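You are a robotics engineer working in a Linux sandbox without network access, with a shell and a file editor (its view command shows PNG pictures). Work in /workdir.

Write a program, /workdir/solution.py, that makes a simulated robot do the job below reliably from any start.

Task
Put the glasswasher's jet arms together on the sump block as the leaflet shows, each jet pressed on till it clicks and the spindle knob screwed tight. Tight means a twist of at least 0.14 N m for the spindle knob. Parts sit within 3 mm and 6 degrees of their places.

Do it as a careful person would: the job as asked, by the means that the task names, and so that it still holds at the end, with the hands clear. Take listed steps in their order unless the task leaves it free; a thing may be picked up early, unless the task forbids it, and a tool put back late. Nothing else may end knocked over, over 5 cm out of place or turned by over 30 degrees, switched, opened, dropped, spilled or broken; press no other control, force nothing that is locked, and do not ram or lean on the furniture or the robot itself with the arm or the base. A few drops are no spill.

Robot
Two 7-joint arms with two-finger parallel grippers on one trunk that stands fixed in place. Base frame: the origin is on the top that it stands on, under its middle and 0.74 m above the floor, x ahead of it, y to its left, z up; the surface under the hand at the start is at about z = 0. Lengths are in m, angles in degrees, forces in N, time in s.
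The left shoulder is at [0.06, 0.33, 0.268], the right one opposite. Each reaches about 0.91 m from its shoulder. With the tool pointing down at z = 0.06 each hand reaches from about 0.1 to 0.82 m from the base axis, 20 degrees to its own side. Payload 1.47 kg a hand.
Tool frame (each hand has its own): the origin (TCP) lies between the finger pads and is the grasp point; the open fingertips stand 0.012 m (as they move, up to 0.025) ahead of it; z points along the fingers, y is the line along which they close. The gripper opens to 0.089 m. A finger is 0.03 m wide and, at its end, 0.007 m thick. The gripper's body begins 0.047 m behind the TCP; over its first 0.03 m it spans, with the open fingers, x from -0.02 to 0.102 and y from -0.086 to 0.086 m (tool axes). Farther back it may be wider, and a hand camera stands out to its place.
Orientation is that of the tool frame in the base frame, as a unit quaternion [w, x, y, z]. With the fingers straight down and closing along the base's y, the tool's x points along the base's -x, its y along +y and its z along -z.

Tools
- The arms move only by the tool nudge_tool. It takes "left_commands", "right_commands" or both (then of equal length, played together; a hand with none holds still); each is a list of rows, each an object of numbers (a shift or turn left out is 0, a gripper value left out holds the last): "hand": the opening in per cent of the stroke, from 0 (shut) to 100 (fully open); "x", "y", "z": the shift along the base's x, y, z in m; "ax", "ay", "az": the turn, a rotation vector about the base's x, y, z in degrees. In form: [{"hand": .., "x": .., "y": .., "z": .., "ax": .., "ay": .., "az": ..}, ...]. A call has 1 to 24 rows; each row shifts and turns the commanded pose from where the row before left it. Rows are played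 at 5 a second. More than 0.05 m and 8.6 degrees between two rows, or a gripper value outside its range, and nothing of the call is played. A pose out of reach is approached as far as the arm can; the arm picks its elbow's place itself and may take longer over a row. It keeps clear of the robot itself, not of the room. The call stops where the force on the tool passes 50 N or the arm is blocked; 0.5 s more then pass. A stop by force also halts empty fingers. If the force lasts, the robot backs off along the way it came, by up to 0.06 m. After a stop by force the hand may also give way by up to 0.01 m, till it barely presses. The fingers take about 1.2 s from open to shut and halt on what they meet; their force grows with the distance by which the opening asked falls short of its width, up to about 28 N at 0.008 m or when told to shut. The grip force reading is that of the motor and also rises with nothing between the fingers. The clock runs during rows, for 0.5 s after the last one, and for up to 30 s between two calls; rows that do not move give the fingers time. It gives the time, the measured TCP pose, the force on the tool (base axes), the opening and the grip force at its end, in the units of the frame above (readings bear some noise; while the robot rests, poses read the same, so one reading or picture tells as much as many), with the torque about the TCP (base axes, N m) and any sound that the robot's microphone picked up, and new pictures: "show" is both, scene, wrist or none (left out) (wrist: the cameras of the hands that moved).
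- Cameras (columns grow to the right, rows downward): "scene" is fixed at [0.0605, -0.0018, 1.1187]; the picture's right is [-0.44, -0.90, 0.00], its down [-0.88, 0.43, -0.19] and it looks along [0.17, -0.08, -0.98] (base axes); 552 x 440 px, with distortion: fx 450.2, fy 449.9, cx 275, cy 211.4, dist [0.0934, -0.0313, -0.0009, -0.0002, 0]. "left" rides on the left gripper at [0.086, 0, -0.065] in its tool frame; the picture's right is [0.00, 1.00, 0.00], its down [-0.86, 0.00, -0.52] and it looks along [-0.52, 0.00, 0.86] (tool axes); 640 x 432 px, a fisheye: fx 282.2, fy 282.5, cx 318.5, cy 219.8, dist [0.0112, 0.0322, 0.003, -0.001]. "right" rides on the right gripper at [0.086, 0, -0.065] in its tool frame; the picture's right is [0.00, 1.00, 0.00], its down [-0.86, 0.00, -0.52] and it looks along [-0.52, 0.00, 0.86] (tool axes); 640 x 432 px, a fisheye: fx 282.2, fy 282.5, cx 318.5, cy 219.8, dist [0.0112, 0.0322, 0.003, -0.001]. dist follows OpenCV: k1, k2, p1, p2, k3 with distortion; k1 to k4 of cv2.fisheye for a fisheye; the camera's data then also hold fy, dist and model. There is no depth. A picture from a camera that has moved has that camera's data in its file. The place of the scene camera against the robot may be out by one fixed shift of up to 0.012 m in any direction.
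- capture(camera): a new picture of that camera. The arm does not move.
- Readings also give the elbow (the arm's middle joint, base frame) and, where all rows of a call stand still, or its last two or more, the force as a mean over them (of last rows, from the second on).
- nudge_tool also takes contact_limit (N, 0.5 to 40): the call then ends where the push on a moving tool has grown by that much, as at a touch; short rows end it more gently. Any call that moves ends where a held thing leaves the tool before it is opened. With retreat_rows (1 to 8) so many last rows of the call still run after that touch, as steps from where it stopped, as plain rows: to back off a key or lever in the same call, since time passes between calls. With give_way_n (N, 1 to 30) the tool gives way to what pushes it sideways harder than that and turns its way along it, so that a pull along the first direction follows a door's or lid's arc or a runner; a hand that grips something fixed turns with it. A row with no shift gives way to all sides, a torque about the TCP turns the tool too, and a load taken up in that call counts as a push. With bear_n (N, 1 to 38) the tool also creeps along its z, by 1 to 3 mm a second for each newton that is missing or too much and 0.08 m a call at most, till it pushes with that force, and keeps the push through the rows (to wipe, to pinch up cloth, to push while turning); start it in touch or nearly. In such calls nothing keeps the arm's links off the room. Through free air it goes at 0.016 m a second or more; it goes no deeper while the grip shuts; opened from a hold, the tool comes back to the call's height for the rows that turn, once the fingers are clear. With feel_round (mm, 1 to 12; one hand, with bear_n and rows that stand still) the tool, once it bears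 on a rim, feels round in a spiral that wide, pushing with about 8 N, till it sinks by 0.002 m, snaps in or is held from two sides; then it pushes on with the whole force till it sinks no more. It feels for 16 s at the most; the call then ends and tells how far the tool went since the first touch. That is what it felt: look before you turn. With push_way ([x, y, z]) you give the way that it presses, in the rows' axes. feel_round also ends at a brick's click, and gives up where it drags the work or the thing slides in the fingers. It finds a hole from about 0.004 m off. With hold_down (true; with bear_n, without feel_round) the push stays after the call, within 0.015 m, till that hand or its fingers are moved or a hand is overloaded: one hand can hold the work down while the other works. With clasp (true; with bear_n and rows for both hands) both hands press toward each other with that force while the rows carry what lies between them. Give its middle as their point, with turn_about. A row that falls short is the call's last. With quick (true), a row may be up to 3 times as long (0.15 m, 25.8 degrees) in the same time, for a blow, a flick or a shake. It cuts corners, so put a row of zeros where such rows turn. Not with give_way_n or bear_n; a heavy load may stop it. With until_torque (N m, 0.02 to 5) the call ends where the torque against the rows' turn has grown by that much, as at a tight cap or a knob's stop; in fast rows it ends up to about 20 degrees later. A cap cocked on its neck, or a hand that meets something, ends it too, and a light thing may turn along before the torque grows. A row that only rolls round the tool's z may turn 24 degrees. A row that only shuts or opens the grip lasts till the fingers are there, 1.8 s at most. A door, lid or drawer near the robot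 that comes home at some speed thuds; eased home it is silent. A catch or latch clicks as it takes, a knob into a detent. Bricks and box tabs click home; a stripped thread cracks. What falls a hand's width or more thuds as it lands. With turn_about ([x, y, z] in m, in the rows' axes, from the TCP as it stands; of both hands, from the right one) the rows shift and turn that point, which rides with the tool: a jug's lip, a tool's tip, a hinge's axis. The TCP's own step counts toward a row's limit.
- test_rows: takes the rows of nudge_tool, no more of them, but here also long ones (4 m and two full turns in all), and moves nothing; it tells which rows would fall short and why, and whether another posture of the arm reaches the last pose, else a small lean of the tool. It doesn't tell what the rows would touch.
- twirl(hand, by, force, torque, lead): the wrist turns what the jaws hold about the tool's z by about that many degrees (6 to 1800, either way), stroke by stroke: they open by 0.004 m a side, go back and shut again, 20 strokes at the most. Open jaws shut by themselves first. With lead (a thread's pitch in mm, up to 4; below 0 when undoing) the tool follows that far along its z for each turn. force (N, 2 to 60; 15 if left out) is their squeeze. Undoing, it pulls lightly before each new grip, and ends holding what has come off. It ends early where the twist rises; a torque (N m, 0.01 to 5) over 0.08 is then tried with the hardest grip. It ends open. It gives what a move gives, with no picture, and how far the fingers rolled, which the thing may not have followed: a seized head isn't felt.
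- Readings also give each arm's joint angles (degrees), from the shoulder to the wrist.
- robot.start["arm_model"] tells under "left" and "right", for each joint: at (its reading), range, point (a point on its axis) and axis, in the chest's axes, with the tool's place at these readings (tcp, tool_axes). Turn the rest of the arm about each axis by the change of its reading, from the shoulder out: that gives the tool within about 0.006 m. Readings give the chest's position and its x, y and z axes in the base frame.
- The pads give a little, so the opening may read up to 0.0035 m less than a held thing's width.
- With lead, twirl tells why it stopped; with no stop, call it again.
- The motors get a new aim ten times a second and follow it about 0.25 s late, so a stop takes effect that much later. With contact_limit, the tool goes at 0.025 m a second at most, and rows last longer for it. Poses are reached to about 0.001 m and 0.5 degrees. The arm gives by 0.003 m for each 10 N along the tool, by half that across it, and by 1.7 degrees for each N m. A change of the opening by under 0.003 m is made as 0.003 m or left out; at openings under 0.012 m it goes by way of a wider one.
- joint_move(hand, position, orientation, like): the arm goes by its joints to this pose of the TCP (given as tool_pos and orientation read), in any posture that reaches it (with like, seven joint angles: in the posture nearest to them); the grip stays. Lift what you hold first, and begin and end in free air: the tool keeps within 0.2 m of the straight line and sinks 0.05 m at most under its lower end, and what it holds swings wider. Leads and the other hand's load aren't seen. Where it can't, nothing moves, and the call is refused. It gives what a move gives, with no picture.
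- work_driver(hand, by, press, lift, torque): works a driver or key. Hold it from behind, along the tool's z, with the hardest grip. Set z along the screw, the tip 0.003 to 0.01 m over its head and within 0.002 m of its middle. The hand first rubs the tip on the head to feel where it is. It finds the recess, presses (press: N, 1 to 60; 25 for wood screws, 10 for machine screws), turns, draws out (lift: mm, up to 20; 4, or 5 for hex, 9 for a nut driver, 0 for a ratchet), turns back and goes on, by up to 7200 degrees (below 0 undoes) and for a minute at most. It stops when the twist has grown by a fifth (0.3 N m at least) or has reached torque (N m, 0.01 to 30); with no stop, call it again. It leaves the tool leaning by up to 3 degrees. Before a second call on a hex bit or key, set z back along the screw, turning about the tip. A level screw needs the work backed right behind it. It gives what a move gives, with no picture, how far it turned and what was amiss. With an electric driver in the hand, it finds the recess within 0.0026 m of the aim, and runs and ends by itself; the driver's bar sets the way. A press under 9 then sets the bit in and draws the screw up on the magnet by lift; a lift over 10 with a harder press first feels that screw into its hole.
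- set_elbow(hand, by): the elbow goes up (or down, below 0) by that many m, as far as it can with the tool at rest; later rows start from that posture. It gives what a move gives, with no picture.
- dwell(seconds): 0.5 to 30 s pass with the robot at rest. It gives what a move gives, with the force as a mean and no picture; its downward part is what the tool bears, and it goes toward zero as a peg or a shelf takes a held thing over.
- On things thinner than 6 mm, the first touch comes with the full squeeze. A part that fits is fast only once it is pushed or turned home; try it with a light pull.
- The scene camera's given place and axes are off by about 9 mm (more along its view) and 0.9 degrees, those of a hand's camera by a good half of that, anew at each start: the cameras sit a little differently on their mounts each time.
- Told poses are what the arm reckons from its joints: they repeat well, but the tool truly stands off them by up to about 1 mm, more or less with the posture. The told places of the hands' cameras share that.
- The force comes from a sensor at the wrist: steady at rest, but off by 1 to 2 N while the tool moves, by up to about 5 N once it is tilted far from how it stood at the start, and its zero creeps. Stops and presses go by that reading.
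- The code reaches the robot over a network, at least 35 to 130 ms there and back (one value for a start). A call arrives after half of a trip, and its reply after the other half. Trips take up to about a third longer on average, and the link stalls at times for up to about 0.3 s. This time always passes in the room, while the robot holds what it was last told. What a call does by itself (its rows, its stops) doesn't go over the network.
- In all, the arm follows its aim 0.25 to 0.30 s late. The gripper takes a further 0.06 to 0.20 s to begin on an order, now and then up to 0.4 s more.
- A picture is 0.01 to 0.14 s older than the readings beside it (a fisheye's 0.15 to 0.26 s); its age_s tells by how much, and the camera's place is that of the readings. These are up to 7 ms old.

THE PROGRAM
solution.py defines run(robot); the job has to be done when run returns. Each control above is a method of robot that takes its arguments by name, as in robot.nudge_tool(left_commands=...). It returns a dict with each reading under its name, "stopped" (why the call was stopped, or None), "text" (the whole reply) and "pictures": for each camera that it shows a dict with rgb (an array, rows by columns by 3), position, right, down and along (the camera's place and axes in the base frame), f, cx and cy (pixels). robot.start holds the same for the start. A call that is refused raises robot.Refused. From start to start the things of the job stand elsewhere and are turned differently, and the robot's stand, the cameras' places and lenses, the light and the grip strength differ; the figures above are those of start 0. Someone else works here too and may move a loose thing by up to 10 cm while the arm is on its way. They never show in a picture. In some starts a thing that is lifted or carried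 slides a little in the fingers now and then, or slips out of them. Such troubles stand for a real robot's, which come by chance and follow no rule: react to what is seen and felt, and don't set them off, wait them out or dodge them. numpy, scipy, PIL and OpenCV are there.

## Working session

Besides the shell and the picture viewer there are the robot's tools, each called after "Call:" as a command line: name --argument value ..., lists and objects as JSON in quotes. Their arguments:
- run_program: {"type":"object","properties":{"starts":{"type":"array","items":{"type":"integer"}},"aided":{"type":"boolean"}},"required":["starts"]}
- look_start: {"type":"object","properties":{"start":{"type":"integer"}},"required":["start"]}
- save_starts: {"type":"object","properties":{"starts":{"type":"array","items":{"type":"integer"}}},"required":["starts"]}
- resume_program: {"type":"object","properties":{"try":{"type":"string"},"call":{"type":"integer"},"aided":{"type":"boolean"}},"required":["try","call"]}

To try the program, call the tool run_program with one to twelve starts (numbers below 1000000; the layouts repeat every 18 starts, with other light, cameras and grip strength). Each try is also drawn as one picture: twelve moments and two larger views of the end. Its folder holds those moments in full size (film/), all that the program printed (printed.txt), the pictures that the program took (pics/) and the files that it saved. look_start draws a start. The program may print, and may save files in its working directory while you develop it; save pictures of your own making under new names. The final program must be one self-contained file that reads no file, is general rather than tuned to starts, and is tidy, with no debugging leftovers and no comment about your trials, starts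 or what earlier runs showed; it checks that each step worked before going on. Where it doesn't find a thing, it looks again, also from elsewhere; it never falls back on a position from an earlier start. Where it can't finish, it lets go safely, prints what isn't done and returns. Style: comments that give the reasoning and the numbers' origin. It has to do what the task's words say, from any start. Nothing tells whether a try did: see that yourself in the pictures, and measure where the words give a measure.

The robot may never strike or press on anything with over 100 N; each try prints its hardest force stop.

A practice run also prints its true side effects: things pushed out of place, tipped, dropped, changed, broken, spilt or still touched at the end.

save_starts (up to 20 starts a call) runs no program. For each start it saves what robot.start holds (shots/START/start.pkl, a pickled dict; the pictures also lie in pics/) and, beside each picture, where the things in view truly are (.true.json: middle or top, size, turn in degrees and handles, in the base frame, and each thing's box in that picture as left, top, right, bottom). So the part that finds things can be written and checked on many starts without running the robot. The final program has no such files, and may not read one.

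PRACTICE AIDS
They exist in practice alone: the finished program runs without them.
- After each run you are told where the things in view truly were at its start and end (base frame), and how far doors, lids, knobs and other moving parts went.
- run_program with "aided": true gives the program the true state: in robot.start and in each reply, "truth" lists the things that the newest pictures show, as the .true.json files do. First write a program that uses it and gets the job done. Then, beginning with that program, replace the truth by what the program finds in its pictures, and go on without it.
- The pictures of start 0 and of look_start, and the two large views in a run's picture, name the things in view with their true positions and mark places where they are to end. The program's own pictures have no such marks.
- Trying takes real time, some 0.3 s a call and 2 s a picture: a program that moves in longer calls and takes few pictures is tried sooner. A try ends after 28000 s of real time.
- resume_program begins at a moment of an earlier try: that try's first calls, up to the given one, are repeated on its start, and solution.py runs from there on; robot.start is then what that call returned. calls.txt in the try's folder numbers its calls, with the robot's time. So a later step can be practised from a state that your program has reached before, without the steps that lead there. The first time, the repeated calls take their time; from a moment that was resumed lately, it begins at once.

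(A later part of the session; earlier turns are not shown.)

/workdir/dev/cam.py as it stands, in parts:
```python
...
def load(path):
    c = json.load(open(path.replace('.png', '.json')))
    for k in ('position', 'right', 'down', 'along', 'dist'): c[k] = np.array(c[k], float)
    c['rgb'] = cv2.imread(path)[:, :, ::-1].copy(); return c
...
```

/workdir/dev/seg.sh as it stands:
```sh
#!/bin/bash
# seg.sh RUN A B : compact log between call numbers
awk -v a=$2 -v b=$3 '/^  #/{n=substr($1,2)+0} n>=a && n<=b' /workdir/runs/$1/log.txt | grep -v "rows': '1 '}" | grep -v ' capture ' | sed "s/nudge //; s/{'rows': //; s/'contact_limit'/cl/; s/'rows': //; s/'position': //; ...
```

```bash
cd /workdir; cat src/c_gripper.py; cat src/b_kit.py; cat dev/st.py; python - <<'E'
import json
d=json.load(open('/workdir/shots/6/pics/000_scene.true.json'))
print(json.dumps(d)[:3000])
E
```

```text
# ----------------------------------------------------------------------------------- gripper

STROKE = 0.089


def tip_lead(width):
    """How far the fingertips stand ahead of the TCP.

    Each finger swings on a 55 mm link, which gives the data sheet's 12 mm open and 25 mm at most.
    """
    return math.sqrt(0.055 ** 2 - (width / 2 - 0.009) ** 2) - 0.0297


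def gripper_boxes(width):
    """The hand as boxes in the tool frame, each reaching from its front face z back to the wrist.

    Rows are x from, x to, y from, y to, z; sizes as one hand's camera shows the other hand.
    """
    half, tip = width / 2, tip_lead(width)
    finger = [(-0.0165, 0.0165, half, half + 0.007, tip),
              (-0.0165, 0.0165, half, half + 0.014, tip - 0.011),
              (-0.016, 0.016, half, half + 0.028, tip - 0.036),
              (-0.012, 0.012, half, half + 0.042, tip - 0.050),
              (-0.012, 0.012, half, min(half + 0.054, 0.089), tip - 0.060)]
    mirrored = [(x0, x1, -y1, -y0, z) for x0, x1, y0, y1, z in finger]
    body = [(-0.028, 0.028, -0.056, 0.056, -0.046),
            (-0.039, 0.039, -0.056, 0.056, -0.085),
            (0.0, 0.108, -0.017, 0.017, -0.060),       # the camera on its stalk
            (-0.059, 0.0, -0.022, 0.022, -0.078),      # the small box opposite the camera
            (-0.048, 0.048, -0.048, 0.048, -0.15)]     # the wrist
    return np.array(finger + mirrored + body)


def finger_outline(width):
    """Straight stretches of the fingers' outline against the bench, in the tool frame."""
    stretches = [((-10.0, 0.04, -1.69), (11.0, 0.04, -1.69), 12),       # pad's front edge
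                 ((-14.17, 0.04, -5.0), (-14.17, 0.04, -26.0), 12),     # pad's far edge
                 ((16.34, 6.86, -3.0), (16.34, 6.86, -13.0), 8),        # finger's near edge
                 ((16.21, 3.8, -2.85), (16.21, 5.8, -2.85), 3)]         # fingertip
    if width < 0.06:
        stretches.append(((8.31, 13.81, -15.0), (8.31, 13.81, -28.0), 8))  # rib on its back
    tip = vec(0, width / 2, tip_lead(width))
    return join(*(line((tip + np.array(a) / 1000) * side, (tip + np.array(b) / 1000) * side, count)
                  for a, b, count in stretches for side in (vec(1, 1, 1), vec(1, -1, 1))))


# ----------------------------------------------------------------------------------- the kit
# Sizes were measured in calibrated hand-camera pictures. A part's place is the middle of its foot.

@dataclass(frozen=True)
class Round:
    """A turned part."""
    name: str
    count: int
    colour: str
    profile: tuple      # (radius, height) in mm, from the foot up
    bore: float         # radius of the hole in its top
    grip: float         # height of the fingertips over its foot when it is held
    tilts: tuple = (90,)    # how else it can come to rest after a fall

    @property
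    def radius(self):
        return max(radius for radius, _ in self.profile) / 1000

    @property
    def height(self):
        return self.profile[-1][1] / 1000


@dataclass(frozen=True)
class JetArm:
    """A tapered bar with a round hub, nipples on top and a coloured cap on each end."""
    name: str
    count: int
    colour: str
    radius: float       # of the hub
    height: float
    reach: float        # from the hub's middle to the cap
    half_widths: tuple  # at the hub and at the cap
    nipples: tuple      # their distances from the hub's middle, on either side
    nipple_radius: float
    play: float         # the degrees by which it can rock on the spindle
    grip: float
    tilts: tuple        # after a fall it may lie on its side, or askew on its nipples
    bore: float = 0.0065

    @property
    def profile(self):
        """Its cross-section, given like that of a turned part."""
        return 1000 * np.array([(self.radius, 0), (self.radius, self.height),
                                (self.nipple_radius, self.height + NIPPLE_HEIGHT)])

    def width_at(self, x):
        return 2 * np.interp(x, (self.radius, self.reach), self.half_widths)


PIPE = Round("overflow pipe", 1, "black", ((11.9, 0.7), (11.9, 51.7)), 0.0088, 0.033)
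FILTER = Round("filter", 1, "yellow", ((22.4, 0.7), (22.4, 38), (24.8, 38), (24.8, 49.5)), 0.0195, 0.032,
               (86, 180))
RING = Round("slip ring", 2, "white", ((17, 0.3), (17, 8.6)), 0.0065, 0.001)
SPACER = Round("spacer", 1, "green", ((12.9, 0.3), (12.9, 21.5)), 0.0064, 0.004)
KNOB = Round("spindle knob", 1, "black", ((7.7, 0.2), (7.7, 5.2), (14.3, 5.2), (14.3, 14.8)), 0.0042,
             0.002, (90, 180))
BLUE_JET = Round("blue jet", 6, "blue", ((8.85, 0.4), (8.85, 11.6), (4, 17.1)), 0.0014, 0.002,
                 (90, 133, 180))
RED_JET = Round("red jet", 2, "red", ((7.75, 0.3), (7.75, 10.5), (4, 17.1)), 0.0014, 0.002,
                (90, 122, 180))
WASH_ARM = JetArm("wash arm", 1, "blue", 0.0219, 0.0198, 0.134, (0.0175, 0.0131),
                  (0.048, 0.084, 0.120), 0.0039, 3.8, 0.003, (90, 159))
RINSE_ARM = JetArm("rinse arm", 1, "red", 0.0159, 0.0138, 0.113, (0.0116, 0.0081),
                   (0.100,), 0.0029, 7.3, 0.002, (90, 142))
ROUND_KINDS = (FILTER, BLUE_JET, RED_JET, SPACER, RING, PIPE, KNOB)

NIPPLE_HEIGHT = 0.0061
CAP_LENGTH = 0.007

# The sump block: its origin is on the bench under the spindle, its x points to the filter's well.
BLOCK_HALF = (0.105, 0.055)
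BLOCK_TOP = 0.031
PLATE_RIM, PLATE_TOP = 0.006, 0.005     # its base plate stands out all round
WELL_FLOOR = 0.008
WELLS = {PIPE: (-0.068, 0.0127), FILTER: (0.068, 0.0235)}     # place along x, radius
BOSS_TOP = 0.066
SPINDLE_TOP = 0.156
THREAD_START = 0.1485   # the knob's foot drops this far before it has to be turned
SPINDLE = Round("spindle", 1, "grey", ((6, 0), (6, 156)), 0, 0)
SPINDLE_PROFILE = ((21.4, 31), (19.1, 66), (5.9, 66), (5.9, 139), (4, 139), (4, 154), (3, 156))

FLANGE = Round("foot of an arm's base", 2, "white", ((70, 0), (70, 8)), 0, 0)

# The leaflet leans back from its front foot.
LEAFLET_WIDTH, LEAFLET_DEPTH, LEAFLET_HEIGHT = 0.42, 0.193, 0.265


@dataclass(eq=False)
class Thing:
    """Something at a known place, with its axes in the base frame."""
    kind: object
    pos: np.ndarray
    rot: np.ndarray

    @property
    def yaw(self):
        """The way its x points; for a turned part that has fallen over, the way its top points."""
        return bearing(self.rot[:, 0]) if isinstance(self.kind, JetArm) else yaw_of(self.rot)

    @property
    def tilt(self):
        return math.degrees(math.acos(np.clip(self.rot[2, 2], -1, 1)))

    @property
    def middle(self):
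        return self.carry(self.kind.height / 2 * UP)

    @property
    def fallen(self):
        return self.tilt > 45

    def carry(self, points):
        """From its own frame into the base frame."""
        return self.pos + points @ self.rot.T

    def local(self, points):
        return (points - self.pos) @ self.rot

    def seen_from(self, pos, rot):
        """The same thing in the frame that has this place and these axes."""
        return Thing(self.kind, (self.pos - pos) @ rot, rot.T @ self.rot)

    def bounds(self):
        """The corners of the box round it, in its own frame."""
        kind = self.kind
        if isinstance(kind, Round):
            corner = vec(kind.radius, kind.radius, kind.height)
        elif isinstance(kind, JetArm):
            corner = vec(kind.reach + CAP_LENGTH, kind.half_widths[0], kind.height)
        else:
            corner = vec(BLOCK_HALF, BLOCK_TOP)
        return corner * (-1, -1, 0), corner


def standing(kind, pos, yaw=0.0):
    return Thing(kind, np.array(pos, float), turn("z", yaw))


def resting(kind, pos, yaw, tilt):
    """A part at rest with its foot over `pos`, so far tilted toward `yaw`, or an arm to the right of it."""
    sine, cosine = math.sin(math.radians(tilt)), math.cos(math.radians(tilt))
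    foot = max(radius * sine - z * cosine for radius, z in kind.profile) / 1000 if tilt else 0
    return Thing(kind, vec(pos[:2], foot), turn("z", yaw) @ turn("x" if isinstance(kind, JetArm) else "y", tilt))


def settled(part):
    """How a part comes to rest when it is let go just over the bench."""
    tilt = min((0, *part.kind.tilts), key=lambda tilt: abs(tilt - part.tilt))
    return resting(part.kind, part.pos, part.yaw, tilt)


exec(open('/workdir/dev/lib.py').read())
src=open('/workdir/dev/wrap.py').read(); import pickle as _pickle
exec(src[src.index('def _enc'):src.index('def save_state')])
class R: pass
def scene_of(run,tag='sv'):
    s=int(re.search(r'start(\d+)',run)[1]); r=R(); r.start=pickle.load(open(f'/workdir/shots/{s%18}/start.pkl','rb'))
    job=Job(r); d=_dec(pickle.load(open(f'/workdir/runs/{run}/state_{tag}.pkl','rb'))); sc=job.scene
    for h,(m,l) in zip(job.hands,d.pop('hands')): h.mount,h.load=m,l
    sc.done=[STEPS[i] for i in d.pop('done')]; sc.turned={STEPS[i]:v for i,v in d.pop('turned').items()}; d['fixed']=d['fixed'].astype(float); sc.__dict__.update(d); f=sc.fixed[sc.fixed[:,3]==0]; sc.fixed=np.vstack([fixtures(job.hands,(f[:,0].max(),f[:,1].min(),f[:,1].max())),surface(sc.leaflet)]); sc.parked={h:parking(h,sc.fixed) for h in job.hands}
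    return job,s
np.set_printoptions(suppress=True,linewidth=200)
def after(run,pat,k=0):
    L=open(run+'/log.txt').read().split('\n'); i=[j for j,l in enumerate(L) if re.match(pat,l)][k]
    j=next(j for j in range(i,len(L)) if L[j].startswith('SURVEY'))
    return [int(x.split()[0][1:]) for x in L[i:j] if ' capture ' in x]
{"time_s": 0.0, "things": [{"name": "filter", "centre": [0.53, -0.538, 0.025], "size": [0.05, 0.05, 0.05], "yaw": -137.0, "tilt": 0, "foot_top_z": [0.0, 0.05]}, {"name": "overflow pipe", "centre": [0.217, -0.581, 0.026], "size": [0.024, 0.024, 0.052], "yaw": -107.0, "tilt": 0, "foot_top_z": [0.0, 0.052]}, {"name": "slip ring", "centre": [0.277, 0.034, 0.005], "size": [0.034, 0.034, 0.009], "yaw": 43.0, "tilt": 0, "foot_top_z": [0.0, 0.009], "box": [232, 215, 249, 233]}, {"name": "slip ring", "centre": [0.212, 0.154, 0.005], "size": [0.034, 0.034, 0.009], "yaw": 19.0, "tilt": 0, "foot_top_z": [0.0, 0.009], "box": [169, 250, 188, 268]}, {"name": "wash arm", "centre": [0.42, 0.312, 0.014], "size": [0.28, 0.044, 0.027], "yaw": 79.0, "tilt": 0, "foot_top_z": [0.0, 0.027], "box": [28, 142, 170, 177]}, {"name": "spacer", "centre": [0.303, -0.378, 0.011], "size": [0.026, 0.026, 0.022], "yaw": 36.0, "tilt": 0, "foot_top_z": [0.0, 0.022], "box": [443, 195, 459, 211]}, {"name": "rinse arm", "centre": [0.336, 0.248, 0.011], "size": [0.24, 0.032, 0.021], "yaw": -91.0, "tilt": 0, "foot_top_z": [0.0, 0.021], "box": [68, 190, 193, 207]}, {"name": "blue jet", "centre": [0.443, -0.188, 0.009], "size": [0.018, 0.018, 0.017], "yaw": -161.0, "tilt": 0, "foot_top_z": [0.0, 0.017], "box": [344, 137, 353, 147]}, {"name": "blue jet", "centre": [0.45, 0.056, 0.009], "size": [0.018, 0.018, 0.017], "yaw": -10.0, "tilt": 0, "foot_top_z": [0.0, 0.017], "box": [224, 138, 233, 148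]}, {"name": "blue jet", "centre": [0.229, -0.027, 0.009], "size": [0.018, 0.018, 0.017], "yaw": -7.0, "tilt": 0, "foot_top_z": [0.0, 0.017], "box": [268, 241, 277, 251]}, {"name": "blue jet", "centre": [0.174, -0.07, 0.009], "size": [0.018, 0.018, 0.017], "yaw": -142.0, "tilt": 0, "foot_top_z": [0.0, 0.017], "box": [292, 269, 302, 279]}, {"name": "blue jet", "centre": [0.442, -0.059, 0.009], "size": [0.018, 0.018, 0.017], "yaw": 135.0, "tilt": 0, "foot_top_z": [0.0, 0.017], "box": [281, 139, 290, 150]}, {"name": "blue jet", "centre": [0.159, 0.065, 0.009], "size": [0.018, 0.018, 0.017], "yaw": 164.0, "tilt": 0, "foot_top_z": [0.0, 0.017], "box": [220, 279, 230, 289]}, {"name": "red jet", "centre": [0.431, -0.348, 0.009], "size": [0.016, 0.016, 0.017], "yaw": -77.0, "tilt": 0, "foot_top_z": [0.0, 0.017], "box": [422, 140, 433, 150]}, {"name": "red jet", "centre": [0.125, -0.266, 0.009], "size": [0.016, 0.016, 0.017], "yaw": -145.0, "tilt": 0, "foot_top_z": [0.0, 0.017], "box": [398, 291, 407, 300]}, {"name": "spindle knob", "centre": [0.522, -0.438, 0.008], "size": [0.029, 0.029, 0.015], "yaw": 125.0, "tilt": 0, "foot_top_z": [0.0, 0.015], "box": [459, 94, 475, 109]}]}
```

```bash
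cd /workdir; W=230 dev/seg.sh 035_start114 478 535; for r in 038_start132 039_start132 042_start132 043_start132; do echo == $r; grep "PICK red\|^Not done\|put together" runs/$r/log.txt | cut -c1-160; grep "would fall short" runs/$r/log.txt | head -5| cut -c1-330; done
```

```text
 #478 joint r {[0.346 -0.497 0.312] -> [345.7 -496.7 311.7] F[0.4 0.1 -0.5] w88.3 g0 
 #479 joint r {[0.174 -0.575 0.33] -> [174.8 -574.2 330.2] F[0.2 0.2 -0.1] w88.3 g0 
 #480 joint l {[0.41 0.135 0.33] -> [409.4 136.4 329.6] F[-0.4 -0.4 -0.4] w88.3 g0 
 #481 joint l {[0.226 -0.181 0.29] -> [224.9 -179.8 290.2] F[-0.8 0.5 0.0] w88.3 g0 
 #482 l 1 hand=46 -> [225.6 -180.3 290.4] F[-1.0 0.3 -0.3] w40.7 g0 
 #483 test_rows left 1 x-98.9 y-83 z-258.1: left hand would fall short: row 1 (row 1: the arm would meet the robots body; short by 0.026 m and 0.0 degrees; no clear posture reaches the last pose from here)
 #484 joint l {[0.226 -0.18 0.29] -> [226.0 -180.2 290.3] F[-1.0 0.3 -0.2] w40.7 g0 
 #485 l 1 hand=46 -> [226.0 -180.1 290.2] F[-1.0 0.5 -0.4] w40.7 g0 
 #486 test_rows left 1 x-98.8 y-82.9 z-258: left hand would fall short: row 1 (row 1: the arm would meet the robots body; short by 0.027 m and 0.0 degrees; no clear posture reaches the last pose from here)
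 #487 joint l {[0.408 0.133 0.325] -> [408.1 134.5 325.2] F[-0.3 -0.4 0.0] w40.7 g0 
 #488 joint l {[0.314 0.422 0.33] -> [313.2 422.8 330.0] F[-0.2 -0.6 -0.3] w40.7 g0 
 #489 joint r {[0.302 -0.379 0.304] -> [301.8 -379.9 303.7] F[0.3 0.1 0.1] w88.3 g0 
 #490 joint r {[0.226 -0.18 0.29] -> [225.6 -180.6 290.3] F[1.4 0.1 -0.5] w88.3 g0 
 #491 r 1 hand=46 -> [225.8 -180.8 290.1] F[1.2 0.0 -0.6] w40.7 g0 
 #492 test_rows right 1 x-98.8 y-82.9 z-258: right hand would fall short: row 1 (row 1: the arm would meet the robots body; short by 0.029 m and 0.0 degrees; no clear posture reaches the last pose from here)
 #493 joint r {[0.302 -0.38 0.304] -> [301.2 -380.0 303.5] F[0.3 0.3 0.2] w40.7 g0 
 #494 joint r {[0.174 -0.575 0.33] -> [174.0 -575.5 330.5] F[0.3 0.0 -0.4] w40.7 g0 
 #495 joint l {[0.378 0.116 0.314] -> [377.6 115.2 313.6] F[-0.6 -0.4 0.2] w40.7 g0 
 #496 joint l {[0.217 -0.156 0.29] -> [216.3 -155.9 290.0] F[-2.0 0.7 0.2] w40.7 g0 
 #497 l 1 hand=46 -> [216.3 -155.6 290.0] F[-1.9 0.5 0.1] w40.7 g0 
PICK spindle knob left [ 0.125 -0.265 0. ] tilt 0 yaw 50 lean -55
 #499 l 6 x-61.7 y-73.6 z-192.1 -> [154.9 -229.8 98.2] F[-1.9 0.4 0.0] w40.7 g0 
FIT fit_loose spindle knob d[-0.2 -8.1 0. ] r[0. 0. 0.] at [ 125. -273.1 0. ] yaw 0.0 worth 0.31 
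FIT fit_loose spindle knob d[-0.2 -8.1 0. ] r[0. 0. 0.] at [ 125. -273.1 0. ] yaw 0.0 worth 0.31 
FIT fit_loose spindle knob d[-0.2 0.9 0. ] r[ 4.1 0. -0. ] at [ 117.6 -264.1 14.3] yaw -4.1 worth 0.27 
FIT fit_loose spindle knob d[-0.6 1.9 0. ] r[ 8.9 0. -0. ] at [ 117.5 -265. 14.3] yaw 6.1 worth 0.31 
FIT fit_loose spindle knob d[-0.1 0.5 0. ] r[ 1.6 0. -0. ] at [ 118.7 -268.1 14.3] yaw 28.4 worth 0.27 
FIT fit_loose spindle knob d[ 0.9 -0.4 0. ] r[-1. 0. 0.] at [ 120.9 -270.7 14.3] yaw 46.0 worth 0.24 
FIT fit_loose spindle knob d[ 1. -0.2 0. ] r[-2.1 0. 0. ] at [ 122.5 -271.6 14.3] yaw 62.1 worth 0.25 
FIT fit_loose spindle knob d[0.5 0.4 0. ] r[-5.3 0. 0. ] at [ 123.8 -271.8 14.3] yaw 80.3 worth 0.35 
FIT fit_loose spindle knob d[1.3 0.3 0. ] r[-4.8 0. 0. ] at [ 126.5 -272.1 14.3] yaw -265.2 worth 0.30 
FIT fit_loose spindle knob d[2. 0.6 0. ] r[-0.7 0. 0. ] at [ 129.1 -271.5 14.3] yaw -254.3 worth 0.33 
FIT fit_loose spindle knob d[0.2 0. 0. ] r[-3.4 0. 0. ] at [ 129.1 -271.4 14.3] yaw -236.6 worth 0.35 
FIT fit_loose spindle knob d[-2. -0.9 0. ] r[11.4 0. -0. ] at [ 128.4 -271.1 14.3] yaw -236.4 worth 0.23 
FIT fit_loose spindle knob d[-0.8 -0.5 0. ] r[ 3.5 0. -0. ] at [ 130.8 -269.2 14.3] yaw -213.5 worth 0.33 
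FIT fit_loose spindle knob d[-1. 0.3 0. ] r[ 1.2 0. -0. ] at [ 131.3 -266.6 14.3] yaw -196.2 worth 0.28 
FIT fit_loose spindle knob d[-0.9 0.2 0. ] r[ 4.9 0. -0. ] at [ 131.7 -264.8 14.3] yaw -184.9 worth 0.32 
FIT fit_loose spindle knob d[-0.4 -0. 0. ] r[ 5.9 0. -0. ] at [ 132. -263.1 14.3] yaw -170.9 worth 0.31 
FIT fit_loose spindle knob d[ 0. -0. 0.] r[ 3.8 0. -0. ] at [ 131.6 -261.3 14.3] yaw -153.8 worth 0.31 
FIT fit_loose spindle knob d[-5.9 -5.5 0. ] r[-0.9 0. 0. ] at [ 124.5 -265.3 14.3] yaw -134.1 worth 0.33 
FIT fit_loose spindle knob d[-4.3 -5.8 0. ] r[-0.6 0. 0. ] at [ 124.6 -264.4 14.3] yaw -119.4 worth 0.33 
FIT fit_loose spindle knob d[-0.2 0. 0. ] r[-1.4 0. 0. ] at [ 126.9 -257.8 14.3] yaw -103.6 worth 0.30 
FIT fit_loose spindle knob d[-0.6 -0.1 0. ] r[-8. 0. 0.] at [ 124.6 -257.7 14.3] yaw -82.0 worth 0.29 
FIT fit_loose spindle knob d[-0.1 -0.4 0. ] r[-2.6 0. 0. ] at [ 123.2 -258.3 14.3] yaw -72.4 worth 0.32 
FIT fit_loose spindle knob d[ 0.1 -0.3 0. ] r[ 3.3 0. -0. ] at [ 121.6 -258.9 14.3] yaw -63.3 worth 0.33 
FIT fit_loose spindle knob d[-0.6 -0. 0. ] r[-6.5 0. 0. ] at [ 119.3 -259.8 14.3] yaw -38.5 worth 0.19 
FIT fit_loose spindle knob d[-1. -0.2 0. ] r[ 5.2 0. -0. ] at [ 117.8 -261.5 14.3] yaw -35.2 worth 0.26 
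FIT fit_loose spindle knob d[-0.6 0.6 0. ] r[ 4.4 0. -0. ] at [ 117.5 -262.5 14.3] yaw -19.4 worth 0.33 
FIT fit_loose spindle knob d[-0.9 -0.3 0. ] r[0. 0. 0.] at [ 124.3 -265.3 14.8] yaw 0.0 worth 0.43 
 #502 l 6 x+61.7 y+73.6 z+192.1 -> [216.8 -154.9 290.0] F[-2.0 0.6 0.0] w40.7 g0 
 #503 joint l {[0.256 -0.217 0.29] -> [256.4 -216.7 289.9] F[-0.8 0.8 -0.4] w40.7 g0 
 #504 l 1 hand=39 -> [256.4 -216.7 289.9] F[-0.9 0.6 -0.1] w34.9 g0 
 #505 test_rows left 1 x-121.5 y-44.3 z-258.6: left hand would fall short: row 1 (row 1: the arm would meet the robots body; short by 0.026 m and 0.0 degrees; no clear posture reaches the last pose from here; it does with the tool
 #506 joint l {[0.437 0.136 0.35] -> [436.7 136.1 350.4] F[-0.5 -0.5 0.1] w34.9 g0 
 #507 joint l {[0.314 0.422 0.33] -> [313.2 422.4 330.3] F[-0.3 -0.2 -0.2] w34.9 g0 
 #508 joint r {[0.309 -0.34 0.304] -> [309.0 -339.9 304.2] F[0.6 0.0 0.0] w40.7 g0 
 #509 joint r {[0.172 -0.133 0.29] -> [171.7 -133.9 290.5] F[1.5 -0.3 -1.4] w40.7 g0 
 #510 r 1 hand=39 -> [171.8 -134.0 290.5] F[1.7 -0.2 -1.2] w34.9 g0 
PICK spindle knob right [ 0.124 -0.265 0.015] tilt 180 yaw -110 lean 33
 #512 r 6 x-32.2 y-88.6 z-188.5 -> [139.8 -221.9 101.8] F[1.7 -0.1 -1.1] w34.9 g0 
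FIT fit_loose spindle knob d[0.2 2.9 0. ] r[0. 0. 0.] at [ 124.5 -262.4 14.8] yaw 0.0 worth 0.37 
FIT fit_loose spindle knob d[ 0.3 -0.9 0. ] r[0. 0. 0.] at [ 124.6 -266.2 0. ] yaw 0.0 worth 0.29 
FIT fit_loose spindle knob d[-1. -1.1 0. ] r[-2.2 0. 0. ] at [ 115.9 -266.4 14.3] yaw 2.2 worth 0.27 
FIT fit_loose spindle knob d[-0.7 1. 0. ] r[ 2.9 0. -0. ] at [ 116.5 -266.2 14.3] yaw 12.1 worth 0.22 
FIT fit_loose spindle knob d[-0.7 -0.6 0. ] r[-3.4 0. 0. ] at [ 117.1 -269.6 14.3] yaw 33.4 worth 0.41 
FIT fit_loose spindle knob d[-2. 0.7 0. ] r[11.8 0. -0. ] at [ 117. -269.8 14.3] yaw 33.2 worth 0.35 
FIT fit_loose spindle knob d[-2.6 0.1 0. ] r[13.1 0. -0. ] at [ 118. -271.6 14.3] yaw 46.9 worth 0.27 
FIT fit_loose spindle knob d[-2.4 0.3 0. ] r[ 8.7 0. -0. ] at [ 120. -272.2 14.3] yaw 66.3 worth 0.23 
FIT fit_loose spindle knob d[-0.9 -0.4 0. ] r[ 0. 0. -0.] at [ 123.4 -273.1 14.3] yaw 90.0 worth 0.30 
FIT fit_loose spindle knob d[-1.3 -0.2 0. ] r[ 1.7 0. -0. ] at [ 124.9 -272.7 14.3] yaw -256.7 worth 0.35 
FIT fit_loose spindle knob d[-1.5 6.2 0. ] r[-3.9 0. 0. ] at [ 126.5 -265.5 14.3] yaw -236.1 worth 0.42 
FIT fit_loose spindle knob d[0.7 1.9 0. ] r[-6.4 0. 0. ] at [ 130.3 -268.7 14.3] yaw -218.6 worth 0.30 
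FIT fit_loose spindle knob d[0. 3. 0.] r[-5.6 0. 0. ] at [ 130.7 -266. 14.3] yaw -204.4 worth 0.48 
FIT fit_loose spindle knob d[-0.3 0.1 0. ] r[ 4.1 0. -0. ] at [ 131.2 -267.1 14.3] yaw -199.1 worth 0.39 
FIT fit_loose spindle knob d[-0.4 -1. 0. ] r[ 6.1 0. -0. ] at [ 131.3 -266.3 14.3] yaw -186.1 worth 0.27 
FIT fit_loose spindle knob d[-0.8 0.2 0. ] r[-3.6 0. 0. ] at [ 130.6 -263.2 14.3] yaw -161.4 worth 0.34 
FIT fit_loose spindle knob d[ 0.1 -1.6 0. ] r[ 9.9 0. -0. ] at [ 130.8 -263.2 14.3] yaw -159.9 worth 0.30 
FIT fit_loose spindle knob d[-0.2 -0.8 0. ] r[ 3.2 0. -0. ] at [ 129.3 -260.9 14.3] yaw -138.2 worth 0.30 
FIT fit_loose spindle knob d[-1.5 0.5 0. ] r[-3.2 0. 0. ] at [ 126.5 -258.4 14.3] yaw -116.8 worth 0.40 
FIT fit_loose spindle knob d[-0.4 -0.1 0. ] r[ 0.6 0. -0. ] at [ 125.8 -258.3 14.3] yaw -105.6 worth 0.43 
FIT fit_loose spindle knob d[ 1.5 -0.3 0. ] r[11.8 0. -0. ] at [ 125.8 -258.2 14.3] yaw -101.8 worth 0.40 
FIT fit_loose spindle knob d[0.8 0.1 0. ] r[ 0.6 0. -0. ] at [ 123.2 -258.1 14.3] yaw -75.6 worth 0.30 
FIT fit_loose spindle knob d[0.4 0.2 0. ] r[-9. 0. 0.] at [ 120.9 -258.7 14.3] yaw -51.0 worth 0.32 
FIT fit_loose spindle knob d[1.6 1.7 0. ] r[ 3.4 0. -0. ] at [ 120.6 -258.4 14.3] yaw -48.4 worth 0.27 
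FIT fit_loose spindle knob d[1.3 6.3 0. ] r[-5.4 0. 0. ] at [ 119.2 -255.3 14.3] yaw -24.6 worth 0.46 
FIT fit_loose spindle knob d[-0.3 0.8 0. ] r[ 2.7 0. -0. ] at [ 116.8 -262.6 14.3] yaw -17.7 worth 0.42 
FIT fit_loose spindle knob d[0.2 2.9 0. ] r[0. 0. 0.] at [ 124.5 -262.4 14.8] yaw 0.0 worth 0.37 
Trouble: the spindle knob is not where it was.
 #515 r 6 x+32.2 y+88.6 z+188.5 -> [172.2 -133.5 289.1] F[1.5 -0.2 -1.3] w34.9 g0 
 #516 joint r {[0.308 -0.34 0.303] -> [308.3 -340.9 302.9] F[0.5 0.3 0.1] w34.9 g0 
 #517 joint r {[0.174 -0.575 0.33] -> [173.5 -575.6 329.9] F[0.2 -0.4 -0.2] w34.9 g0 
 #518 joint l {[0.35 0.25 0.28] -> [349.7 249.7 279.7] F[0.2 -0.6 0.1] w34.9 g0 
 #519 l 1 hand=100 -> [349.5 249.6 280.6] F[-0.2 -0.2 -0.3] w88.8 g0 
 #522 joint l {[0.45 0.1 0.28] -> [449.6 100.4 280.3] F[-0.2 -0.2 -0.2] w88.8 g0 
 #523 l 1 hand=100 -> [449.8 100.5 280.1] F[-0.2 -0.3 0.1] w88.8 g0 
 #526 joint l {[0.42 0.22 0.28] -> [419.8 220.4 280.0] F[0.0 -0.3 -0.1] w88.8 g0 
 #527 l 1 hand=100 -> [419.9 220.5 279.9] F[-0.1 -0.4 -0.2] w88.8 g0 
 #530 joint l {[0.3 0.05 0.28] -> [300.3 50.1 279.7] F[0.0 -0.5 -0.1] w88.8 g0 
 #531 l 1 hand=100 -> [300.3 50.1 279.7] F[0.0 -0.7 -0.2] w88.8 g0 
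 #534 joint l {[0.33 0.05 0.28] -> [330.1 50.5 280.0] F[0.0 -0.5 -0.1] w88.8 g0 
 #535 l 1 hand=100 -> [330.1 50.6 279.9] F[0.0 -0.4 0.0] w88.8 g0 
== 038_start132
== 039_start132
== 042_start132
== 043_start132
```

```bash
cd /workdir; n=$(grep -n "PICK red jet left" runs/030_start78/log.txt | head -1 | cut -d: -f1); sed -n "$((n-14)),$((n+25))p" runs/030_start78/log.txt | cut -c1-240; cat dev/wrap2.py | head -80
```

```text
  #113 nudge r {'rows': '1 '} -> [324.4, -218.0, 169.6] F[-0.2, 0.1, 0.2] T[0.0, -0.03, 0.01] w45.2 g0 t154  
  #114 capture right
FIT shows_seated slip ring d[-0.9  0.2  0.7] r[0. 0. 0.] at [ 324.6 -217.    66.7] yaw -90.2 worth 0.68 
  #115 nudge r {'rows': '4 x-1.1 y-0.7 z+120.5'} -> [323.3, -218.4, 290.0] F[0.0, 0.1, 0.2] T[-0.01, -0.01, 0.01] w45.2 g0 t156  
STATE 2 after call 115 time 155.8
STEP 3 wash arm 0
  #116 joint r {'position': [0.32, -0.43, 0.31]} -> [320.6, -429.4, 310.6] F[-0.1, 0.3, 0.1] T[-0.03, -0.01, 0.0] w45.2 g0 t160  
  #117 joint r {'position': [0.174, -0.575, 0.33]} -> [174.0, -574.7, 330.7] F[0.2, 0.0, 0.3] T[0.01, 0.03, 0.0] w45.2 g0 t162  
  #118 joint l {'position': [0.414, 0.134, 0.333]} -> [413.7, 134.7, 332.9] F[0.4, 0.1, 0.0] T[-0.03, 0.04, -0.01] w88.7 g0 t164  
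  #119 joint l {'position': [0.214, -0.191, 0.29]} -> [213.5, -191.3, 290.7] F[0.6, 0.3, 0.0] T[-0.06, 0.05, -0.03] w88.7 g0 t166  
  #120 nudge l {'rows': '1  hand=24'} -> [213.3, -191.4, 289.6] F[0.3, -0.1, 0.1] T[0.0, 0.04, -0.04] w21.6 g0 t168  
  #121 test_rows left {'rows': '1 x-80 y-67.1 z-258.4'}: left hand would fall short: row 1 (row 1: the arm would meet the other arm; short by 0.157 m and 0.0 degrees; another posture of the arm reaches the last pose)
  #122 joint l {'position': [0.233, -0.175, 0.29]} -> [232.9, -175.8, 290.3] F[0.4, 0.0, 0.2] T[0.0, 0.0, -0.04] w21.6 g0 t170  
  #123 nudge l {'rows': '1  hand=24'} -> [233.1, -175.4, 289.9] F[0.5, 0.0, 0.2] T[0.0, 0.03, -0.05] w21.6 g0 t171  
PICK red jet left [ 0.127 -0.264  0.   ] tilt 0 yaw -140 lean 28
  #125 nudge l {'rows': '6 x-72.8 y-61.1 z-189.9'} -> [160.8, -236.9, 99.7] F[0.6, -0.1, 0.4] T[0.01, 0.02, -0.05] w21.6 g0 t172  
  #126 nudge l {'rows': '1 '} -> [160.4, -236.5, 99.9] F[0.7, 0.1, 0.0] T[-0.03, 0.06, -0.05] w21.6 g0 t173  
  #127 capture left
FIT find_again red jet d[-1.1 -0.7  0. ] r[0. 0. 0.] at [ 126.3 -264.6    0. ] yaw 0.0 worth 0.79 
FIT find_again red jet d[0.9 1.  0. ] r[0. 0. 0.] at [ 126.2 -264.7    0. ] yaw 0.0 worth 0.80 
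FIT find_again red jet d[0.7 0.7 0. ] r[0. 0. 0.] at [ 122.4 -268.2    7.8] yaw 42.0 worth 0.49 
FIT find_again red jet d[-0.2 -0.   0. ] r[0. 0. 0.] at [ 122.4 -268.2   12.5] yaw 42.0 worth 0.53 
FIT find_again red jet d[-0.3  0.   0. ] r[0. 0. 0.] at [ 128.7 -262.4   17.1] yaw 0.0 worth 0.52 
  #129 nudge l {'rows': '2 x-19.4 y-16.1 z-47.9'} -> [140.5, -252.8, 51.5] F[0.4, 0.0, 0.1] T[-0.01, 0.0, -0.04] w21.6 g0 t175  
  #130 nudge l {'contact_limit': 5, 'rows': '1 x-7.7 y-6.5 z-20.1'} -> [133.4, -259.0, 32.1] F[0.4, 0.0, 0.1] T[0.0, 0.02, -0.04] w21.6 g0 t176  
  #131 nudge l {'rows': '1  hand=0'} -> [133.5, -259.0, 31.9] F[0.7, 0.0, 0.1] T[0.0, 0.05, -0.05] w0.0 g23 t178  
  #132 nudge l {'rows': '8 x+98.9 y+83 z+257.9'} -> [232.4, -175.0, 289.5] F[0.5, -0.2, -0.2] T[0.01, 0.03, -0.06] w0.0 g23 t180  
Trouble: the red jet is no longer between the fingers.
  #133 joint l {'position': [0.35, 0.25, 0.28]} -> [350.0, 250.1, 280.0] F[0.2, -0.4, -0.1] T[0.03, 0.03, 0.0] w0.0 g23 t184  
  #134 nudge l {'rows': '1  hand=100'} -> [350.0, 250.3, 279.7] F[0.2, -0.3, -0.3] T[0.04, 0.03, 0.0] w88.7 g0 t186  
  #135 nudge l {'rows': '1 '} -> [350.0, 250.3, 279.7] F[0.1, -0.2, -0.4] T[0.03, 0.0, -0.01] w88.7 g0 t187  
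  #136 capture left
  #137 joint l {'position': [0.45, 0.1, 0.28]} -> [450.5, 99.4, 280.3] F[0.3, 0.2, -0.1] T[-0.03, 0.05, 0.0] w88.7 g0 t190  
  #138 nudge l {'rows': '1  hand=100'} -> [450.3, 99.9, 280.3] F[0.1, -0.1, -0.1] T[0.01, 0.02, 0.0] w88.7 g0 t190  
  #139 nudge l {'rows': '1 '} -> [450.3, 99.9, 280.3] F[0.0, 0.0, -0.2] T[-0.01, 0.01, -0.01] w88.7 g0 t191  
  #140 capture left
  #141 joint l {'position': [0.42, 0.22, 0.28]} -> [420.3, 220.1, 279.8] F[0.2, -0.1, -0.2] T[0.02, 0.03, -0.01] w88.7 g0 t195  
  #142 nudge l {'rows': '1  hand=100'} -> [420.2, 219.9, 279.9] F[0.3, 0.0, -0.2] T[0.0, 0.05, -0.01] w88.7 g0 t196  
  #143 nudge l {'rows': '1 '} -> [420.2, 219.9, 279.8] F[0.2, 0.0, -0.1] T[0.0, 0.03, -0.02] w88.7 g0 t197  
  #144 capture left


# ---- development hooks: log every fit, keep the state after each step
_fit_thing = fit_thing
def fit_thing(views, thing, spread, search=(), axes=np.eye(3), edges=edges_of):
    new, worth = _fit_thing(views, thing, spread, search, axes, edges)
    who = _sys._getframe(1).f_code.co_name
    if who not in ('<listcomp>', 'find_block', 'find_jet_arm'):
        extra = ''
        if who == 'check_load' and search: who = 'rival'
        if 0:
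            fr, w2 = _fit_thing(views, thing, (0.003, 0.0004, 0.003, 0, 4, spread[5]), (), axes, edges)
            v = views[0]; l = fr.seen_from(v.tool_pos, v.tool_rot)
            extra = 'free %s tilt %.1f w%.2f' % ((l.pos * 1e3).round(1), Rotation.from_matrix(thing.rot.T @ fr.rot).as_rotvec(degrees=True)[1], w2)
        print('FIT %s %s d%s r%s at %s yaw %.1f worth %.2f %s' % (who, getattr(thing.kind, 'name', thing.kind), (((new.pos - thing.pos) @ axes) * 1e3).round(1), Rotation.from_matrix(thing.rot.T @ new.rot).as_rotvec(degrees=True).round(1), (new.pos * 1e3).round(1), new.yaw, worth, extra))
    return new, worth
_calibrate = calibrate
def calibrate(views):
    m = _calibrate(views); print('CAL', np.round(m * ([1e3] * 3 + [57.3] * 3), 2)); return m
def _save(job, tag):
    sc = job.scene; ix = lambda s: STEPS.index(s)
    d = {k: v for k, v in sc.__dict__.items() if k not in ('hands', 'done', 'turned', 'fixed', 'parked', 'barred', 'clicked')}
    d['fixed'] = sc.fixed.astype(np.float32); d['done'] = [ix(s) for s in sc.done]; d['turned'] = {ix(s): v for s, v in sc.turned.items()}; d['hands'] = [(h.mount, h.load) for h in job.hands]
    _pickle.dump(_enc(d), open('state_%s.pkl' % tag, 'wb')); print('STATE', tag, 'after call', job.hands[0].robot.n, 'time', job.hands[0].robot.last['time_s'])
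    for h in job.hands:
        if tag == 'sv': print('mount', h.side, np.round(h.mount * ([1e3] * 3 + [57.3] * 3), 3))
def _load(job, blob):
    d = _dec(_pickle.loads(blob)); sc = job.scene
    for h, (m, l) in zip(job.hands, d.pop('hands')):
        h.mount, h.load = m, l; print('mount', h.side, np.round(m * ([1e3] * 3 + [57.3] * 3), 3))
    sc.done = [STEPS[i] for i in d.pop('done')]; sc.turned = {STEPS[i]: v for i, v in d.pop('turned').items()}; d['fixed'] = d['fixed'].astype(float)
    sc.__dict__.update(d); f = sc.fixed[sc.fixed[:, 3] == 0]; sc.fixed = np.vstack([fixtures(job.hands, (f[:, 0].max(), f[:, 1].min(), f[:, 1].max())), surface(sc.leaflet)]); sc.parked = {h: parking(h, sc.fixed) for h in job.hands}; sc.clicked = [s for s in sc.done if s.arm]; sc.yaws = sc.yaws or [sc.block.yaw]
def _hook(name, after=None, before=None):
    f = getattr(Job, name)
    def g(self, *a, **k):
        if before: before(self, *a)
        r = f(self, *a, **k)
        if after: after(self, *a)
        return r
    g.__name__ = name; setattr(Job, name, g)
def _surveyed(job):
    sc = job.scene
    print('SURVEY', '; '.join('%s %s%s' % (getattr(t.kind, 'name', t.kind), (t.pos[:2] * 1e3).round().astype(int), '' if isinstance(t.kind, Round) and t.rot[2, 2] > .9 else ' %.0f' % t.yaw) for t in [sc.block, sc.leaflet] + sc.loose), 'MISSING', [k.name for k in sc.missing()])
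    if not hasattr(job, '_sv'): job._sv = 1; _save(job, 'sv')
    if globals().get('STOP_AT') == 'sv': raise SystemError('stop')
def _stepped(job, step):
    _save(job, str(STEPS.index(step)))
    if globals().get('STOP_AT') == STEPS.index(step): raise SystemError('stop')
_hook('survey', _surveyed)
_hook('fit', _stepped, lambda job, step: print('STEP', STEPS.index(step), step.kind.name, step.x))
_hook('square', None, lambda job, step: print('STEP square', step.kind.name))
_hook('set_down', lambda job, hand, *a: print('LEFT AT', job.scene.loose[-1].pos.round(3), round(job.scene.loose[-1].tilt)), lambda job, hand, lean, *a: print('SETDOWN', hand.load.kind.name, lean))
_hook('tamp', None, lambda job, step: print('TAMP'))
_hook('pick', None, lambda job, part, way: print('PICK', part.kind.name, way.hand.side, part.pos.round(3), 'tilt %.0f yaw %.0f lean %.0f' % (part.tilt, yaw_of(way.rot), lean_of(way.rot))))
_init = Job.__init__
def _init2(self, robot):
    if 'BLOB' in globals(): robot.start.setdefault('arm_model', ARM_MODEL)
    _init(self, robot)
    if 'BLOB' in globals(): _load(self, BLOB); self._sv = 1
Job.__init__ = _init2
VERBOSE = True
```

```bash
cd /workdir; cat src/a_geometry.py | sed -n 1,69p; python - <<'E'
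import json,pickle,numpy as np,glob
for s in range(18):
    st=pickle.load(open(f'/workdir/shots/{s}/start.pkl','rb'))
    th={}
    for f in glob.glob(f'/workdir/shots/{s}/pics/*.true.json'):
        for t in json.load(open(f))['things']: th[(t['name'],tuple(t['centre']))]=t
    out=[]
    for (n,c),t in th.items():
        for nm,b in (('R',(0.06,-0.33)),('L',(0.06,0.33)),('M',(0,0))):
            d=np.hypot(c[0]-b[0],c[1]-b[1])
            if d<0.16: out.append((round(d,3),nm,n,c[:2]))
    print(s,len(th),sorted(out))
E
```

```text
import copy
import math
from dataclasses import dataclass
from itertools import chain, product

import cv2
import numpy as np
from scipy.optimize import least_squares
from scipy.spatial.transform import Rotation


# ---------------------------------------------------------------------------------- geometry

UP = np.array([0.0, 0.0, 1.0])


def vec(*parts):
    return np.hstack(parts).astype(float)


def unit(v):
    return v / np.maximum(np.linalg.norm(v, axis=-1, keepdims=True), 1e-12)


def turn(axis, degrees):
    return Rotation.from_euler(axis, degrees, degrees=True).as_matrix()


def wrap(degrees, period=360.0):
    return (degrees + period / 2) % period - period / 2


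def heading(degrees):
    return vec(math.cos(math.radians(degrees)), math.sin(math.radians(degrees)), 0)


def bearing(v):
    return math.degrees(math.atan2(v[1], v[0]))


def apart(a, b):
    """Distance between two places as seen from above."""
    return math.hypot(a[0] - b[0], a[1] - b[1])


def pointing_down(yaw, lean=0.0):
    """Tool axes with the fingers down and the hand camera looking toward `yaw`.

    A lean swings the fingertips toward `yaw`, about the line along which they close.
    """
    return turn("z", yaw) @ turn("y", -lean) @ np.diag([-1.0, 1.0, -1.0])


def yaw_of(rot):
    return bearing(rot[:, 1]) - 90.0


def lean_of(rot):
    return math.degrees(math.atan2(-rot[2, 0], -rot[2, 2]))


class Trouble(Exception):
    """A step went wrong in a way that its caller has to deal with."""


class HeldUp(Trouble):
    """The robot would not or could not make a move."""


0 16 [(np.float64(0.106), 'M', 'blue jet', (0.064, -0.085)), (np.float64(0.157), 'R', 'spindle knob', (0.154, -0.204))]
1 16 [(np.float64(0.158), 'R', 'spindle knob', (0.174, -0.44))]
2 16 [(np.float64(0.117), 'M', 'slip ring', (0.098, -0.064)), (np.float64(0.155), 'R', 'filter', (0.215, -0.342))]
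3 16 [(np.float64(0.128), 'M', 'blue jet', (0.128, -0.006)), (np.float64(0.138), 'M', 'red jet', (0.122, -0.064))]
4 16 [(np.float64(0.124), 'R', 'spindle knob', (0.162, -0.26))]
5 16 [(np.float64(0.149), 'M', 'blue jet', (0.147, -0.026)), (np.float64(0.153), 'R', 'spindle knob', (0.194, -0.404)), (np.float64(0.159), 'M', 'slip ring', (0.108, 0.117))]
6 16 [(np.float64(0.091), 'R', 'red jet', (0.125, -0.266))]
7 16 [(np.float64(0.1), 'M', 'blue jet', (0.089, -0.046)), (np.float64(0.152), 'R', 'overflow pipe', (0.18, -0.236))]
8 16 [(np.float64(0.089), 'M', 'blue jet', (0.041, -0.079)), (np.float64(0.096), 'R', 'spacer', (0.117, -0.407)), (np.float64(0.122), 'R', 'blue jet', (0.182, -0.321))]
9 16 [(np.float64(0.159), 'R', 'red jet', (0.187, -0.425))]
10 16 [(np.float64(0.119), 'L', 'slip ring', (0.11, 0.222)), (np.float64(0.133), 'M', 'slip ring', (0.132, 0.019)), (np.float64(0.158), 'R', 'spindle knob', (0.169, -0.444))]
11 16 [(np.float64(0.11), 'R', 'spacer', (0.154, -0.388)), (np.float64(0.113), 'L', 'blue jet', (0.169, 0.302)), (np.float64(0.151), 'R', 'blue jet', (0.167, -0.223))]
12 16 [(np.float64(0.11), 'R', 'spindle knob', (0.156, -0.277)), (np.float64(0.151), 'M', 'blue jet', (0.149, -0.026))]
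13 16 [(np.float64(0.1), 'R', 'blue jet', (0.154, -0.296)), (np.float64(0.132), 'R', 'spindle knob', (0.103, -0.455))]
14 16 [(np.float64(0.154), 'L', 'rinse arm', (0.205, 0.278))]
15 16 [(np.float64(0.119), 'R', 'spacer', (0.171, -0.288)), (np.float64(0.156), 'R', 'red jet', (0.215, -0.344)), (np.float64(0.157), 'R', 'blue jet', (0.158, -0.207))]
16 16 [(np.float64(0.145), 'L', 'rinse arm', (0.105, 0.192))]
17 16 [(np.float64(0.146), 'M', 'blue jet', (0.071, -0.128)), (np.float64(0.146), 'R', 'spacer', (0.173, -0.422)), (np.float64(0.15), 'R', 'filter', (0.19, -0.256))]
```

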